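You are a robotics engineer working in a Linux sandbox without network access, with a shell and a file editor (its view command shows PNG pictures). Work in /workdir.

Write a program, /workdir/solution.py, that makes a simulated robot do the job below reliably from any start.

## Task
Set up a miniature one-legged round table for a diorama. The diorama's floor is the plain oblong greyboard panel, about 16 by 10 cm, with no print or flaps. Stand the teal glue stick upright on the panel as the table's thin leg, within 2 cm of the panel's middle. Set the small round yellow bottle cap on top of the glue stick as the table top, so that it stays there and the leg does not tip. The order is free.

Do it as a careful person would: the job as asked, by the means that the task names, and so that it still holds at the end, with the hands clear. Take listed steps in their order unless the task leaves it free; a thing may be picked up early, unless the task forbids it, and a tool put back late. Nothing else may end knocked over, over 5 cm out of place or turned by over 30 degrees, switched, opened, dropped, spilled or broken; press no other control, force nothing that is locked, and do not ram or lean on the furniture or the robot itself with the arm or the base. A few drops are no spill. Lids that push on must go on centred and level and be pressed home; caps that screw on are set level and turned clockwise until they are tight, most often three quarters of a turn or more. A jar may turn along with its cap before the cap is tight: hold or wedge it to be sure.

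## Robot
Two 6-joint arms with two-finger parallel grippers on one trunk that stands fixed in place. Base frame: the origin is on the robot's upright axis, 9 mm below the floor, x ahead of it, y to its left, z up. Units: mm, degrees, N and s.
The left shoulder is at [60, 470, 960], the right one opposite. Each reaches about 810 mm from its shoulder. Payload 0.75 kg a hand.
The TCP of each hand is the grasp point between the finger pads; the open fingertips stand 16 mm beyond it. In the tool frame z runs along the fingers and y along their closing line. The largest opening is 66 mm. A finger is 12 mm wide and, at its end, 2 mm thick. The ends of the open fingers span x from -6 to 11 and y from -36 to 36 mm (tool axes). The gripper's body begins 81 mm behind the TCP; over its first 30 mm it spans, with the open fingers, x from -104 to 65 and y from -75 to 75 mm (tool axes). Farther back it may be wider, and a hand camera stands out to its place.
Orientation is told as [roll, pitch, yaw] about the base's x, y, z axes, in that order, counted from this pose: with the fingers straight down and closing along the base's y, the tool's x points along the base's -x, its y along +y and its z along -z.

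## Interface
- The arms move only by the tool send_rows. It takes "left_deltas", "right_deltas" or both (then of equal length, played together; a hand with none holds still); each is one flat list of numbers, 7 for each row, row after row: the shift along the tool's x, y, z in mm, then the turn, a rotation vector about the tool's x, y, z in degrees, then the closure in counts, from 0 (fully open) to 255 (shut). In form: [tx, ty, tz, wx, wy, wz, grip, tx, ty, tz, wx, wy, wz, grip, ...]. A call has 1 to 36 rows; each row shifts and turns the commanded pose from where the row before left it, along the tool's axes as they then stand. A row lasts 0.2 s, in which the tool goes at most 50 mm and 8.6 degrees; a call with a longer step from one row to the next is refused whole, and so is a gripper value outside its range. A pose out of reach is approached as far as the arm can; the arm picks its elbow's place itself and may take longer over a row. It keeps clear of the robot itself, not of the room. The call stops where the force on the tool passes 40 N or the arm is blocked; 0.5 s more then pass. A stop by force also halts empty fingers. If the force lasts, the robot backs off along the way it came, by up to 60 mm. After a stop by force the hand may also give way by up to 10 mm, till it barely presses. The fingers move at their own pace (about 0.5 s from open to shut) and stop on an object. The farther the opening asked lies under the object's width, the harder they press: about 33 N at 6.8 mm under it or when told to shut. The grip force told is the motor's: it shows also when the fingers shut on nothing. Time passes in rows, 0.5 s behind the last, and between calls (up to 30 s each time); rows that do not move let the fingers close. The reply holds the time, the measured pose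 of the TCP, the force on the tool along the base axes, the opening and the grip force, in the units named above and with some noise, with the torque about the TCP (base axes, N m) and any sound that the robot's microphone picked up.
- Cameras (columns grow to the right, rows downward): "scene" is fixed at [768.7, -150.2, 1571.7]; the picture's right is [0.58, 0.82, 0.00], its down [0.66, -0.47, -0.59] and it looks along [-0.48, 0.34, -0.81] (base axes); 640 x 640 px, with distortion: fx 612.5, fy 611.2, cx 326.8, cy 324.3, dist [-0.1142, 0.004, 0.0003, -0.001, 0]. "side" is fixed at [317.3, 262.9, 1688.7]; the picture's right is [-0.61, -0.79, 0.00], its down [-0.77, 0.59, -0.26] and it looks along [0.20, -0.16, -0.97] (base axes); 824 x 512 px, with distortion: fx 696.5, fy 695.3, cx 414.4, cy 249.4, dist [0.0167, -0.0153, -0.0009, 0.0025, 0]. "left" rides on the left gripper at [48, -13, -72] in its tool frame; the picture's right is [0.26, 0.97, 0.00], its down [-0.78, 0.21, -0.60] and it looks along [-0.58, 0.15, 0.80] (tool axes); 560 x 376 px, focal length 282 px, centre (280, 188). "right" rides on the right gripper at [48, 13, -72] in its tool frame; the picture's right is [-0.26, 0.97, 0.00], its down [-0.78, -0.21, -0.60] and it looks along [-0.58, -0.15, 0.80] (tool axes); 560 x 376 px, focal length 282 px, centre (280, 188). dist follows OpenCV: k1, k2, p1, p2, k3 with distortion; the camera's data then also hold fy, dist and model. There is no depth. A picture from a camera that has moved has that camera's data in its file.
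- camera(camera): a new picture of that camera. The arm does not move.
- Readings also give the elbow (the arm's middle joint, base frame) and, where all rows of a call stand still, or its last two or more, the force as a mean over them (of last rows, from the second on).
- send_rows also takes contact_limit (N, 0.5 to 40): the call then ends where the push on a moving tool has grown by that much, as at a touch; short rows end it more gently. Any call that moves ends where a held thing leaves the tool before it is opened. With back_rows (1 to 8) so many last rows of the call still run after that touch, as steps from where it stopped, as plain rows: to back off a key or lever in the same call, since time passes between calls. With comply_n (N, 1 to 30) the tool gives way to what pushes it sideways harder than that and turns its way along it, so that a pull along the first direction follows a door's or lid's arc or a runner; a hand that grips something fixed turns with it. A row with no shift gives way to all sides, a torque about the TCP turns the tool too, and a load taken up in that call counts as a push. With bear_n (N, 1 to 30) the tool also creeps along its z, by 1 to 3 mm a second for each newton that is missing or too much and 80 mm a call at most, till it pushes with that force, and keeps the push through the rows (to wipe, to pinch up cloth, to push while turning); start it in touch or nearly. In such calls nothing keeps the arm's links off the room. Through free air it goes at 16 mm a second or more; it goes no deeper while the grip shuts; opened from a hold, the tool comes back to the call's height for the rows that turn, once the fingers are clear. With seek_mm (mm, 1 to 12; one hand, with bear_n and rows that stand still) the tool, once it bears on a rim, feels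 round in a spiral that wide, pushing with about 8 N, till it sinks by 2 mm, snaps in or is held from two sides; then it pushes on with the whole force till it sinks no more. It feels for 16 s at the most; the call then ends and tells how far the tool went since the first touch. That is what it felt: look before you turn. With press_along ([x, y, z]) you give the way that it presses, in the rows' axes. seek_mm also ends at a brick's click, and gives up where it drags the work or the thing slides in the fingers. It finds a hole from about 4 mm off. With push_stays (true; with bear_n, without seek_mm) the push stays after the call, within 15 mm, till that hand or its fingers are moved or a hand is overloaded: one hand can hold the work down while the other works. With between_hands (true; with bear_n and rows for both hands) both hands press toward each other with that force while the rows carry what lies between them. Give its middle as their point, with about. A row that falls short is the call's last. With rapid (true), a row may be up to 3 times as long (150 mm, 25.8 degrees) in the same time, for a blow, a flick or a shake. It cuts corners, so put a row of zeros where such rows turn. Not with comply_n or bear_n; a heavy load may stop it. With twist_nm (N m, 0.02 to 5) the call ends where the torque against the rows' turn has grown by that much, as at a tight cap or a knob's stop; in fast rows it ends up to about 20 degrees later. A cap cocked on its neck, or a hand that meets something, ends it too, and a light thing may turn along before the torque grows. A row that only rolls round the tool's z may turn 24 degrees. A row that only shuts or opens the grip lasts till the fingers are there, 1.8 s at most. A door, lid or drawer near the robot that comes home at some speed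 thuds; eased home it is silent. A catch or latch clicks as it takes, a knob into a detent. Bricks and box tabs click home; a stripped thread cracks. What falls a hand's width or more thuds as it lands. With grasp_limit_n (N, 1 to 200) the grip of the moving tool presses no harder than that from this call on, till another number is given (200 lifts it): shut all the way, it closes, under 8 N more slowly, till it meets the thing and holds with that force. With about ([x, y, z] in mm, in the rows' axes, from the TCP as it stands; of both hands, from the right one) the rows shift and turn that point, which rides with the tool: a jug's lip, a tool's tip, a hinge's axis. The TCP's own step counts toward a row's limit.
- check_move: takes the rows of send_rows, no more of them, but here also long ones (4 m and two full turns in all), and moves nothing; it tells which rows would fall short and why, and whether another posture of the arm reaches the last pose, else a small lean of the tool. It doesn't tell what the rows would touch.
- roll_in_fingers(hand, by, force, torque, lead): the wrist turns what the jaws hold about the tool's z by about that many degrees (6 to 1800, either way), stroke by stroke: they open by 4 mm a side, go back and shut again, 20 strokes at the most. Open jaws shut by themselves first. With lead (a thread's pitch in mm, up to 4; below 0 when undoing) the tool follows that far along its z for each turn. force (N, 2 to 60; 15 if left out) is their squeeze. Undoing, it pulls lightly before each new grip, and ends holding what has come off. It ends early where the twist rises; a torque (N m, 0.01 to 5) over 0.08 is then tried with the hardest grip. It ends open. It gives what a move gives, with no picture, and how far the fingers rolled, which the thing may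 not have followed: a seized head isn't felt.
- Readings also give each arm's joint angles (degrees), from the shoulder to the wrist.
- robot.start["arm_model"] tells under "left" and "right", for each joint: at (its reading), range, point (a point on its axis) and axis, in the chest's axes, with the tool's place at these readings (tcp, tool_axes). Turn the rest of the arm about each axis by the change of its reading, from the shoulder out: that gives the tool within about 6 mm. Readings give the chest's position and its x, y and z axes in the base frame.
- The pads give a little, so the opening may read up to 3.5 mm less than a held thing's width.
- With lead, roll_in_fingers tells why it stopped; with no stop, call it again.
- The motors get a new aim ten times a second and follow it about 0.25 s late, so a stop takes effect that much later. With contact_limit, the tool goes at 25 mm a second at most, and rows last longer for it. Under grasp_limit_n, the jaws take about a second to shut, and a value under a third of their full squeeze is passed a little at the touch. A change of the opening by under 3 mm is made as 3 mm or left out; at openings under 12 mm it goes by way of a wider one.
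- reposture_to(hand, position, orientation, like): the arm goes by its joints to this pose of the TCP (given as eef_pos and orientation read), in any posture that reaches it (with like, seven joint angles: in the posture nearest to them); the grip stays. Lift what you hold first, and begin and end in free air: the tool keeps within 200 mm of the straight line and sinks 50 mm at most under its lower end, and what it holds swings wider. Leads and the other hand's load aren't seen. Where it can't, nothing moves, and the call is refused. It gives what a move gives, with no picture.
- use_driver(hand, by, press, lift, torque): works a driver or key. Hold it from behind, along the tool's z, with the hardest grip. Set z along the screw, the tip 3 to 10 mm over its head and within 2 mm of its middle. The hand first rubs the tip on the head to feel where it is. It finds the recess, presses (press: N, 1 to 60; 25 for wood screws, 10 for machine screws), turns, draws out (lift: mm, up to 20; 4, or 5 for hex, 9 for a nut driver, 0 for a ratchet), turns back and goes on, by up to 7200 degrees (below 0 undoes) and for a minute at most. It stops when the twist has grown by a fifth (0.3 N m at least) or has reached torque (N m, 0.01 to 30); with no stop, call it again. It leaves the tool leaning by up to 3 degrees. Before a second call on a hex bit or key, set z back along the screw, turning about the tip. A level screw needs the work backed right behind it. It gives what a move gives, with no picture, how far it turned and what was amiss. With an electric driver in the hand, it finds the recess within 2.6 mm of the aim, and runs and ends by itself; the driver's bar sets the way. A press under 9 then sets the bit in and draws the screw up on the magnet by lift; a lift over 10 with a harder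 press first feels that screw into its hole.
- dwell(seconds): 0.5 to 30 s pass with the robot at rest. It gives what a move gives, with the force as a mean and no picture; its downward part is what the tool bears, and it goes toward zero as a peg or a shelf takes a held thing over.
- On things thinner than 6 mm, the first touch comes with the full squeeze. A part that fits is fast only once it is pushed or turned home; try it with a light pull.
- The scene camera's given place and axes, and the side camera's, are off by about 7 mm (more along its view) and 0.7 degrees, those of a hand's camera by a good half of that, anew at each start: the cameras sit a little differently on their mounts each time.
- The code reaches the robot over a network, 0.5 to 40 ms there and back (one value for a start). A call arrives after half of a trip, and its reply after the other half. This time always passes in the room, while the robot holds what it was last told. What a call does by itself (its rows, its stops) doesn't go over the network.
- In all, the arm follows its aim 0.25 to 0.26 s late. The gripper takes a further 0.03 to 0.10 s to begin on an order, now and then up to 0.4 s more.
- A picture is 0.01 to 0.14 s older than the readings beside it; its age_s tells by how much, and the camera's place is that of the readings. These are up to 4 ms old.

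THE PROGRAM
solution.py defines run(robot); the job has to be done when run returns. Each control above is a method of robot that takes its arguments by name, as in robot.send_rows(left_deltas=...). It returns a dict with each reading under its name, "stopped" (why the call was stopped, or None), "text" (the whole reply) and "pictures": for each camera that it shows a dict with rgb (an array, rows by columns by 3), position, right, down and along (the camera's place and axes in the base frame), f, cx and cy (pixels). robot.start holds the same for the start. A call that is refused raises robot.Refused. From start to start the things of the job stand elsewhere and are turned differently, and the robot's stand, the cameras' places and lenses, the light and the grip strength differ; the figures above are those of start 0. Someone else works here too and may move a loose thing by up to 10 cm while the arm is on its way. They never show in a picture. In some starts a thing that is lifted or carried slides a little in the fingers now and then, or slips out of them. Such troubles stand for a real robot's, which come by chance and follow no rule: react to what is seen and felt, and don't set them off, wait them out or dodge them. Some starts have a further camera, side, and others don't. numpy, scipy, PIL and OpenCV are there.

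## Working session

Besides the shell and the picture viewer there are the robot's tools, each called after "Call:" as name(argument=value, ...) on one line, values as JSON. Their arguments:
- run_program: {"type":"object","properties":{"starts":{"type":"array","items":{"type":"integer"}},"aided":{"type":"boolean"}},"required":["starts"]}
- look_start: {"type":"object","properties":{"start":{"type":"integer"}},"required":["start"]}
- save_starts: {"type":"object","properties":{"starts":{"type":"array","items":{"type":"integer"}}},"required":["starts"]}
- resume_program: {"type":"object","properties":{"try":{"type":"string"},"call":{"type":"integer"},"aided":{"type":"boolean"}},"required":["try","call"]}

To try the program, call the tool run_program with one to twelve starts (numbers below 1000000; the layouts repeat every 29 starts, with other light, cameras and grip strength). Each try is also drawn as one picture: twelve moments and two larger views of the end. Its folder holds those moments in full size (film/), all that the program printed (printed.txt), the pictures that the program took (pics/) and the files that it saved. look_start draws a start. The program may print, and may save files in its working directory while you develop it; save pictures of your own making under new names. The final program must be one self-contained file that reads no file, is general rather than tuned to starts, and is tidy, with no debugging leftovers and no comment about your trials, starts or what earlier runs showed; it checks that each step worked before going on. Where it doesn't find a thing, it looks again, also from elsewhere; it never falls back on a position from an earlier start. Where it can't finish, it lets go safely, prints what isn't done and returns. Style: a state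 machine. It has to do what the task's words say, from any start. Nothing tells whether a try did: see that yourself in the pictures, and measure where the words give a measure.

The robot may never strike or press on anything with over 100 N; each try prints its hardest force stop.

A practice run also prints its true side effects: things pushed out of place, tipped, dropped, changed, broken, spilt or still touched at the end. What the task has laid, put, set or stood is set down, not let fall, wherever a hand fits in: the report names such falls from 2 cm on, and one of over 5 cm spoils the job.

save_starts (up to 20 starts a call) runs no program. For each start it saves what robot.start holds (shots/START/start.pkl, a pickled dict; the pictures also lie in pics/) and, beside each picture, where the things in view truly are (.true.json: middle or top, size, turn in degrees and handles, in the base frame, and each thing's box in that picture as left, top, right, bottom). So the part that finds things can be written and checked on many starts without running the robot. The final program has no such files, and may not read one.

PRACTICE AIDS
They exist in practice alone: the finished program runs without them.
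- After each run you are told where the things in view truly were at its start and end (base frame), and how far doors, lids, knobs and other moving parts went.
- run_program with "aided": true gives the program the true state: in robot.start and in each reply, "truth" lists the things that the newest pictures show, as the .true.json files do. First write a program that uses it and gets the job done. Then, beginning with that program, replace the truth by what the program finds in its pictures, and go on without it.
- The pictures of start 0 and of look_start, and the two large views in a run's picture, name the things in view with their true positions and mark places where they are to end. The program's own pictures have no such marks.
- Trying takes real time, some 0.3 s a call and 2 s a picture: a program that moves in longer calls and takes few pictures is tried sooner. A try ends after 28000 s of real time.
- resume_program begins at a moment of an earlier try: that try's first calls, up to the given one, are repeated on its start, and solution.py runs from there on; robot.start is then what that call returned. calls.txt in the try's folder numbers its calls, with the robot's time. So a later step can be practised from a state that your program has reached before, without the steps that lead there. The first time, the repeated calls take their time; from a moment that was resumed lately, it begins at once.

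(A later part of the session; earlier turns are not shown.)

```bash
cd /workdir && ls dev runs | head -120 && wc -l dev/p*.py
```

```text
dev:
build.sh
cal.py
clut.py
col.py
cov.py
crop.py
crop2.py
crop3.py
crops.py
d.sh
dbg.py
det.py
ed.py
fin.py
fr.py
fr2.py
held.py
held2.py
kin.py
lag.py
lag2.py
lag3.py
lag4.py
lib.py
mk.py
mnt.py
mont.py
noise.py
o1.py
p0_head.py
p1_arm.py
p2_view.py
p3_things.py
p4_panel.py
p5_plan.py
p6_job.py
pan.py
pan2.py
pick.py
plan.py
pm.py
probe_fine.py
probe_noise.py
probe_survey.py
reg1.py
reg2.py
replay.py
ring.py
show.py
st.py
sum.py
taps.py
tr.py
x_seat.py

runs:
003_start4
004_start5
005_start21
006_start23
007_start36
008_start58
008_start59
008_start60
008_start61
008_start62
008_start63
008_start64
008_start65
008_start67
009_start58
009_start67
010_start58
010_start59
010_start60
010_start61
011_start58
012_start60
013_start60
014_start60
015_start58
015_start59
015_start60
016_start58
016_start59
016_start60
017_start60
018_start60
019_start68
019_start69
019_start70
019_start71
019_start72
019_start73
020_start69
020_start74
020_start75
020_start76
020_start77
020_start78
020_start79
020_start80
021_start107
021_start81
021_start83
021_start84
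021_start86
021_start95
   97 dev/p0_head.py
  253 dev/p1_arm.py
  345 dev/p2_view.py
  243 dev/p3_things.py
  156 dev/p4_panel.py
  170 dev/p5_plan.py
  369 dev/p6_job.py
   17 dev/pan.py
    7 dev/pan2.py
    9 dev/pick.py
   21 dev/plan.py
   12 dev/pm.py
   18 dev/probe_fine.py
   14 dev/probe_noise.py
   20 dev/probe_survey.py
 1751 total
```

```bash
cd /workdir && cat dev/p0_head.py dev/dbg.py dev/p1*.py
```

```text
"""Stand the glue stick on the greyboard panel and set the bottle cap on top of it.

The arms' readings are some degrees off, so every hand picture is tied to the other
pictures by the speckle of the bench top; that gives the hand's true pose.  The things
are measured in the same pictures, and a state machine (class Job) does the work.

Units are mm and degrees.  A pose is a 4 x 4 matrix in the base frame.
"""
import contextlib
import itertools
from dataclasses import dataclass, replace
from enum import Enum, auto

import cv2
import numpy as np
from scipy import ndimage
from scipy.optimize import least_squares
from scipy.spatial.transform import Rotation
from scipy.stats import siegelslopes

UP = np.array([0.0, 0.0, 1.0])
FINGERS_DOWN = np.diag([-1.0, 1.0, -1.0])
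FULL_GAP = 66.0
TIP_BEYOND_TCP = 16.0


class Setback(Exception):
    """A step did not work out; the job has to look again."""


# ------------------------------------------------------------------ geometry

def unit(vector):
    vector = np.asarray(vector, float)
    return vector / np.maximum(np.linalg.norm(vector, axis=-1, keepdims=True), 1e-9)


def length(vector):
    return float(np.linalg.norm(vector))


def heading(degrees):
    """The level unit vector at this angle from the base's x axis."""
    return np.array([np.cos(np.radians(degrees)), np.sin(np.radians(degrees)), 0.0])


def bearing(vector):
    return float(np.degrees(np.arctan2(vector[1], vector[0])))


def turn(rotation_vector):
    return cv2.Rodrigues(np.radians(np.asarray(rotation_vector, float)))[0]


def turn_of(matrix):
    return Rotation.from_matrix(matrix[:3, :3]).as_rotvec(degrees=True)


def swing_between(first, second):
    """The smallest rotation that takes one unit vector to another."""
    normal = np.cross(first, second)
    return turn(unit(normal) * np.degrees(np.arctan2(length(normal), first @ second)))


def make_pose(position, axes):
    pose = np.eye(4)
    pose[:3, :3], pose[:3, 3] = axes, position
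    return pose


def inverse(pose):
    return make_pose(-pose[:3, :3].T @ pose[:3, 3], pose[:3, :3].T)


def carry(pose, points):
    """Points given in the pose's own frame, in the outer frame."""
    return np.asarray(points, float) @ pose[:3, :3].T + pose[:3, 3]


def shifted(pose, shift):
    return make_pose(pose[:3, 3] + shift, pose[:3, :3])


def hand_axes(yaw, lean):
    """Tool axes with the fingers leaning from straight down toward the heading yaw."""
    return turn([0, 0, yaw]) @ turn([0, -lean, 0]) @ FINGERS_DOWN


def between(first, last, step, step_angle):
    """Poses on the straight way from first (left out) to last."""
    shift = last[:3, 3] - first[:3, 3]
    swing = turn_of(last[:3, :3] @ first[:3, :3].T)
    count = int(np.ceil(max(length(shift) / step, length(swing) / step_angle, 1)))
    return [make_pose(first[:3, 3] + part * shift, turn(part * swing) @ first[:3, :3])
            for part in np.arange(1, count + 1) / count]


import time, pickle, traceback  #DBG
LAGS, SHOTS, TAG, TRUTH, LINES = [], [], [''], {}, []  #DBG
def dbg(*a):  #DBG
    LINES.append(' '.join(str(np.round(x, 1).tolist() if isinstance(x, (np.ndarray, float, np.floating)) else x) for x in a))  #DBG
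def note_shot(job, view, reply):  #DBG
    TRUTH.update({t['name']: t for t in reply.get('truth') or []})  #DBG
    arm = job.arms.get(view.name)  #DBG
    SHOTS.append((view, reply['pictures'][view.name], dict(truth={n: TRUTH.get(n) for n in ('lid', 'glue stick', 'greyboard panel')}, tag=TAG[0], then=view.pose, mount=arm and arm.mount, joints=arm and arm.joints, gap=arm and arm.gap)))  #DBG
    if not view.fixed or not view.tied: dbg('   view', len(SHOTS) - 1, view.name, view.tied, view.info, job.bench.height, arm.offsets if arm else '')  #DBG
def versus(b, views=()):  #DBG
    if b is None: return None  #DBG
    t = TRUTH.get('lid' if b.kind is CAP else 'glue stick')  #DBG
    r = lambda x: np.round(x, 1).tolist()  #DBG
    return f"{r(b.middle)} tilt {r(b.tilt)} d {r(2 * b.radius)} h {r(b.height)} sup {r([b.support(v) for v in views])}" + (f" ERR {r(b.middle - t['centre'])} true tilt {t['tilt']} {t['size']}" if t else '')  #DBG
def true_offset():  #DBG
    return np.subtract(TRUTH['lid']['centre'], TRUTH['glue stick']['centre']) if 'lid' in TRUTH and 'glue stick' in TRUTH else None  #DBG
def debug_run(job):  #DBG
    try: job.run()  #DBG
    finally:  #DBG
        open('debug.txt', 'w').write('\n'.join(LINES) + '\n')  #DBG
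        pickle.dump(dict(height=job.bench.height, lags=LAGS, shots=[(v.name, p, v.pose, v.tied, t) for v, p, t in SHOTS]), open('log.pkl', 'wb'))  #DBG
# ------------------------------------------------------------------ the arms

SHOULDER = np.eye(6)[1]


class Kinematics:
    """One arm's joints: waist, shoulder, elbow, forearm roll, wrist pitch, wrist roll."""

    def __init__(self, model, chest):
        points = np.array(model["point"], float)
        shoulder, elbow, wrist = points[1], points[3], points[5]
        self.shoulder = shoulder + chest
        self.upper, self.fore = length(elbow - shoulder), length(wrist - elbow)
        self.hand = length(model["tcp"] - wrist)
        bend = np.degrees(np.arccos(unit(elbow - shoulder) @ unit(wrist - elbow)))
        crook = model["at"][3] - bend
        ranges = np.delete(np.array(model["range"], float), 2, axis=0)
        self.low, self.high = ranges.T + [0, crook, -crook, 0, 0, 0]

    def links(self, joints):
        """The places of the elbow and the wrist, and the forearm's axes."""
        waist = turn([0, 0, joints[0]])
        forearm = waist @ turn([0, joints[1] + joints[2], 0])
        elbow = self.shoulder + self.upper * (waist @ turn([0, joints[1], 0]))[:, 2]
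        return elbow, elbow + self.fore * forearm[:, 2], forearm

    def pose(self, joints):
        _, wrist, forearm = self.links(joints)
        axes = forearm @ turn([0, 0, joints[3]]) @ turn([0, joints[4], 0]) @ turn([0, 0, joints[5]])
        return make_pose(wrist + self.hand * axes[:, 2], axes)

    def joints(self, pose):
        """The elbow-up joints for a pose; the elbow comes out straight if it is too far."""
        wrist = pose[:3, 3] - self.hand * pose[:3, 2] - self.shoulder
        cosine = (wrist @ wrist - self.upper ** 2 - self.fore ** 2) / (2 * self.upper * self.fore)
        bend = np.arccos(np.clip(cosine, -1, 1))
        lift = np.arctan2(length(wrist[:2]), wrist[2]) - np.arctan2(
            self.fore * np.sin(bend), self.upper + self.fore * np.cos(bend))
        waist = bearing(wrist)
        rest = (turn([0, 0, waist]) @ turn([0, np.degrees(lift + bend), 0])).T @ pose[:3, :3]
        return np.array([waist, *np.degrees([
            lift, bend, np.arctan2(rest[1, 2], rest[0, 2]),
            np.arccos(np.clip(rest[2, 2], -1, 1)), np.arctan2(rest[2, 1], -rest[2, 0])])])

    def spare(self, joints):
        """Degrees left to the nearest joint limit, straight elbow or straight wrist."""
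        return min((joints - self.low).min(), (self.high - joints).min(),
                   joints[2] - 15.0, joints[4] - 8.0)

    def within_reach(self, pose):
        """The pose, drawn toward the shoulder if it would stretch the elbow too far."""
        wrist = pose[:3, 3] - self.hand * pose[:3, 2] - self.shoulder
        return shifted(pose, unit(wrist) * min(0.96 * (self.upper + self.fore) - length(wrist), 0))


class Arm:
    """Moves one hand to true poses, leading each joint by what sag and friction hold back."""

    # Leads in degrees, while a joint turns back and while it turns forward.
    FRICTION_LEADS = np.array([[-0.2, 0.06, -0.7, -0.15, -0.3, -0.3], [0.13, 0.32, 0.1, 0.19, 0.2, 0.1]])
    LEADS_PER_MM_OF_REACH = np.outer([-0.0057, -0.0013], SHOULDER)
    TIP_CORNER = np.array([8.5, 0.0, 14.7])     # midway between the corners that the camera sees
    ROWS_PER_CALL = 36

    def __init__(self, robot, side):
        self.robot, self.side = robot, side
        self.kinematics = Kinematics(robot.start["arm_model"][side], robot.start["chest position"])
        self.take_readings(robot.start)
        self.commanded = self.read_pose
        self.closure = 0.0
        self.tension = np.zeros(6)      # -1, 1: on the verge of turning back, forward; 0: at ease
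        self.offsets = np.zeros(6)      # the true joint angles less the read ones
        self.mount = np.eye(4)          # the camera in the tool frame
        self.mount_shift = np.zeros(3)  # its true place less the told one
        self.backdrop = 0.0             # each pixel at its brightest, so only the fingers are dark
        self.sighting = None            # the camera's last view, with the joints as then read

    def take_readings(self, reply):
        axes = Rotation.from_euler("xyz", reply[self.side + "_orientation"], degrees=True)
        self.read_pose = make_pose(reply[self.side + "_eef_pos"], axes.as_matrix() @ FINGERS_DOWN)
        self.joints = self.kinematics.joints(self.read_pose)
        self.posture = [float(angle) for angle in reply[self.side + "_joint angles"]]
        self.gap = reply[self.side + "_finger_gap"]
        self.reply = reply  #DBG

    @property
    def pose(self):
        return self.kinematics.pose(self.joints + self.offsets)

    def joints_for(self, pose):
        return self.kinematics.joints(pose) - self.offsets

    def note_view(self, view):
        """Take in a new view of this hand's camera; gives the camera's move since the last."""
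        step = np.eye(4)
        if self.sighting:
            step = inverse(self.sighting[0].pose) @ self.pose @ self.mount
        self.sighting = view, self.joints
        told = inverse(self.read_pose) @ view.told
        if self.gap > FULL_GAP - 1:
            self.backdrop = np.maximum(self.backdrop, view.soft.max(axis=2))
            self.find_mount(view, told)
        self.mount = shifted(told, self.mount_shift)
        return step

    def find_mount(self, view, told):
        """Reckon the camera's true place on the hand from where it shows the open fingertips."""
        rays = []
        for side in (-0.5, 0.5):
            corner = carry(inverse(told), self.TIP_CORNER + [0, side * self.gap, 0])
            near = np.intp(corner[:2] / corner[2] * view.focal + view.centre)
            window = cv2.circle(np.zeros(view.grey.shape, np.uint8), near, 60, 1, -1)
            labels = cv2.connectedComponents(window * (self.backdrop < 0.5))[1]
            finger = np.bincount(labels[near[1]:].ravel(), minlength=2)[1:].argmax() + 1
            pixels = np.r_[np.argwhere(labels == finger)[:, ::-1], [[0, 9999]]]
            pixel = pixels[np.argmin(pixels @ [side, 1])]
            rays.append(told[:3, :3] @ np.r_[(pixel - view.centre) / view.focal, 1])
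        rays = np.array([ray / length(ray[::2]) for ray in rays])
        tips = told[:3, 3] + rays * self.gap / max(rays[1, 1] - rays[0, 1], 0.1)
        shift = self.TIP_CORNER - tips.mean(axis=0)
        if length((tips[1] - tips[0])[::2]) < 1.6 and length(shift) < 20:
            self.mount_shift = shift
        dbg('   mount', self.side, shift, length((tips[1] - tips[0])[::2]))  #DBG

    def correct_offsets(self):
        """Make the joint offsets agree with where the last view was truly taken from."""
        if not self.sighting:
            return
        view, joints = self.sighting
        undo = self.mount @ inverse(view.pose)

        def misfit(offsets):
            error = undo @ self.kinematics.pose(joints + offsets)
            return np.r_[error[:3, 3] / 0.02, turn_of(error) / 0.01, offsets / 2]
        self.offsets = least_squares(misfit, self.offsets, method="lm").x

    def accept(self, reply):
        self.take_readings(reply)
        if reply["stopped"]:
            self.commanded = self.read_pose
            dbg('STOP', reply['text'][:400])  #DBG
            raise Setback("the %s arm was stopped (%s)" % (self.side, reply["stopped"]))

    def rise_afresh(self, rise):
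        """Go straight up to a pose given outright, so that the commanded pose is known again."""
        pose = self.kinematics.within_reach(shifted(self.read_pose, UP * rise))
        angles = Rotation.from_matrix(pose[:3, :3] @ FINGERS_DOWN).as_euler("xyz", degrees=True)
        try:
            reply = self.robot.reposture_to(hand=self.side, position=pose[:3, 3].tolist(),
                                            orientation=angles.tolist(), like=self.posture)
        except self.robot.Refused:
            dbg('REFUSED reposture')  #DBG
            return self.send([pose])
        self.commanded = pose
        self.accept(reply)

    def send(self, poses, **options):
        """Play commanded poses, each in one row where the limits of a row allow it."""
        rows = []
        for goal in poses:
            for pose in between(self.commanded, goal, 48, 8.3):
                step = inverse(self.commanded) @ pose
                rows.append([*step[:3, 3], *turn_of(step), self.closure])
                self.commanded = pose
        for first in range(0, len(rows), self.ROWS_PER_CALL):
            deltas = np.ravel(rows[first:first + self.ROWS_PER_CALL]).tolist()
            self.accept(self.robot.send_rows(**{self.side + "_deltas": deltas}, **options))

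    def leads(self, joints):
        reach = length((self.kinematics.links(joints)[1] - self.kinematics.shoulder)[:2])
        return self.FRICTION_LEADS + self.LEADS_PER_MM_OF_REACH * reach

    def follow(self, path):
        """Go through joint sets, one a row."""
        last = self.joints
        lead, poses = self.kinematics.joints(self.commanded) - last, []
        least_spare = min(self.kinematics.spare(last), 0) - 6
        for joints in path:
            if self.kinematics.spare(joints) < least_spare:
                raise Setback("the way is out of the %s arm's reach" % self.side)
            step, last = joints - last, joints
            share = np.clip(np.abs(step) / 0.15, 0, 1)
            lead += share * (np.choose(step > 0, self.leads(joints)) - lead)
            self.tension += share * (np.sign(step) - self.tension)
            poses.append(self.kinematics.pose(joints + lead))
        self.send(poses + poses[-1:])
        LAGS.append((self.side, self.joints, self.tension * 1, last + lead - self.joints, last - self.joints, True))  #DBG

    def nudge(self, angles, tension):
        """Turn joints by small angles, and take up or let off their friction as tension says."""
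        change = angles + (tension - self.tension) * np.diff(self.leads(self.joints), axis=0)[0] * 0.4
        self.tension = np.array(tension, float)
        self.send([self.kinematics.pose(self.kinematics.joints(self.commanded) + change)])

    def move(self, *goals, step=25.0):
        """Go in straight lines through true poses, step mm a row."""
        poses = [self.pose]
        for goal in goals:
            poses += between(poses[-1], goal, step, 7.0)
        self.follow([self.joints_for(pose) for pose in poses[1:]])
        dbg('   move', self.side, goals[-1][:3, 3], 'miss', self.pose[:3, 3] - goals[-1][:3, 3], turn_of(self.pose @ inverse(goals[-1])), 'F', np.linalg.norm(self.reply[self.side + '_ft_force']), 'q', self.joints.round())  #DBG

    def sweep_to(self, goal):
        """Poses on the straight way to the goal, turning as the joints' limits allow."""
        first, last = self.joints + self.offsets, self.kinematics.joints(goal)
        count = 2 + int(max(length((goal - self.pose)[:3, 3]) / 22, np.abs(last - first).max() / 6))
        way = zip(np.linspace(self.pose[:3, 3], goal[:3, 3], count), np.linspace(first, last, count))
        return [self.kinematics.within_reach(make_pose(position, self.kinematics.pose(joints)[:3, :3]))
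                for position, joints in way]

    def levers(self, point):
        """How far a point of the tool goes for a degree of the waist, shoulder and elbow."""
        places = [carry(self.kinematics.pose(self.joints + self.offsets + step), point)
                  for step in np.eye(6)[:3] * 0.01]
        return (places - carry(self.pose, point)).T / 0.01

    def line_up(self, point, target):
        """Creep with waist and elbow until the shoulder alone can take a point to the target.

        Gives the miss that is left.
        """
        for _ in range(24):
            levers = self.levers(point)
            angles = np.linalg.solve(levers, target - carry(self.pose, point)) * [1, 0, 1]
            miss = np.abs(angles) * np.linalg.norm(levers[:2], axis=0)
            dbg('   creep', miss * np.sign(angles), carry(self.pose, point)[2] - target[2])  #DBG
            ways = np.pad(np.sign(angles) * (miss > 0.42), (0, 3))
            if not ways.any() and (self.tension == SHOULDER).all():
                break
            self.nudge(ways * np.pad(0.5 * np.abs(angles), (0, 3)).clip(0.04, 0.25), ways + SHOULDER)
        return length(miss)

    def lower(self, point, height):
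        """Sink a point of the tool by the shoulder alone, to this height or until it is held up."""
        step, stalled = 1.5, -3.0       # the shoulder's friction takes up the first millimetres
        now = carry(self.pose, point)[2]
        while now > height + step / 2 and stalled < 4.0:
            self.nudge(SHOULDER * step / -self.levers(point)[2, 1], SHOULDER)
            before, now = now, carry(self.pose, point)[2]
            stalled = 0.0 if before - now > 0.7 * step else stalled + step - (before - now)
            dbg('   lower', now - height, stalled)  #DBG

    def aim_gap(self, gap):
        """Let the fingers go to this opening along with the next move."""
        self.closure = 255.0 * (1 - min(gap, FULL_GAP) / FULL_GAP)

    def set_gap(self, gap, force=200.0):
        """Move the fingers, with the joints first eased so that the jolt cannot shift them."""
        self.nudge(0, np.zeros(6))
        self.aim_gap(gap)
        self.send([self.commanded] * 4, grasp_limit_n=force)
```

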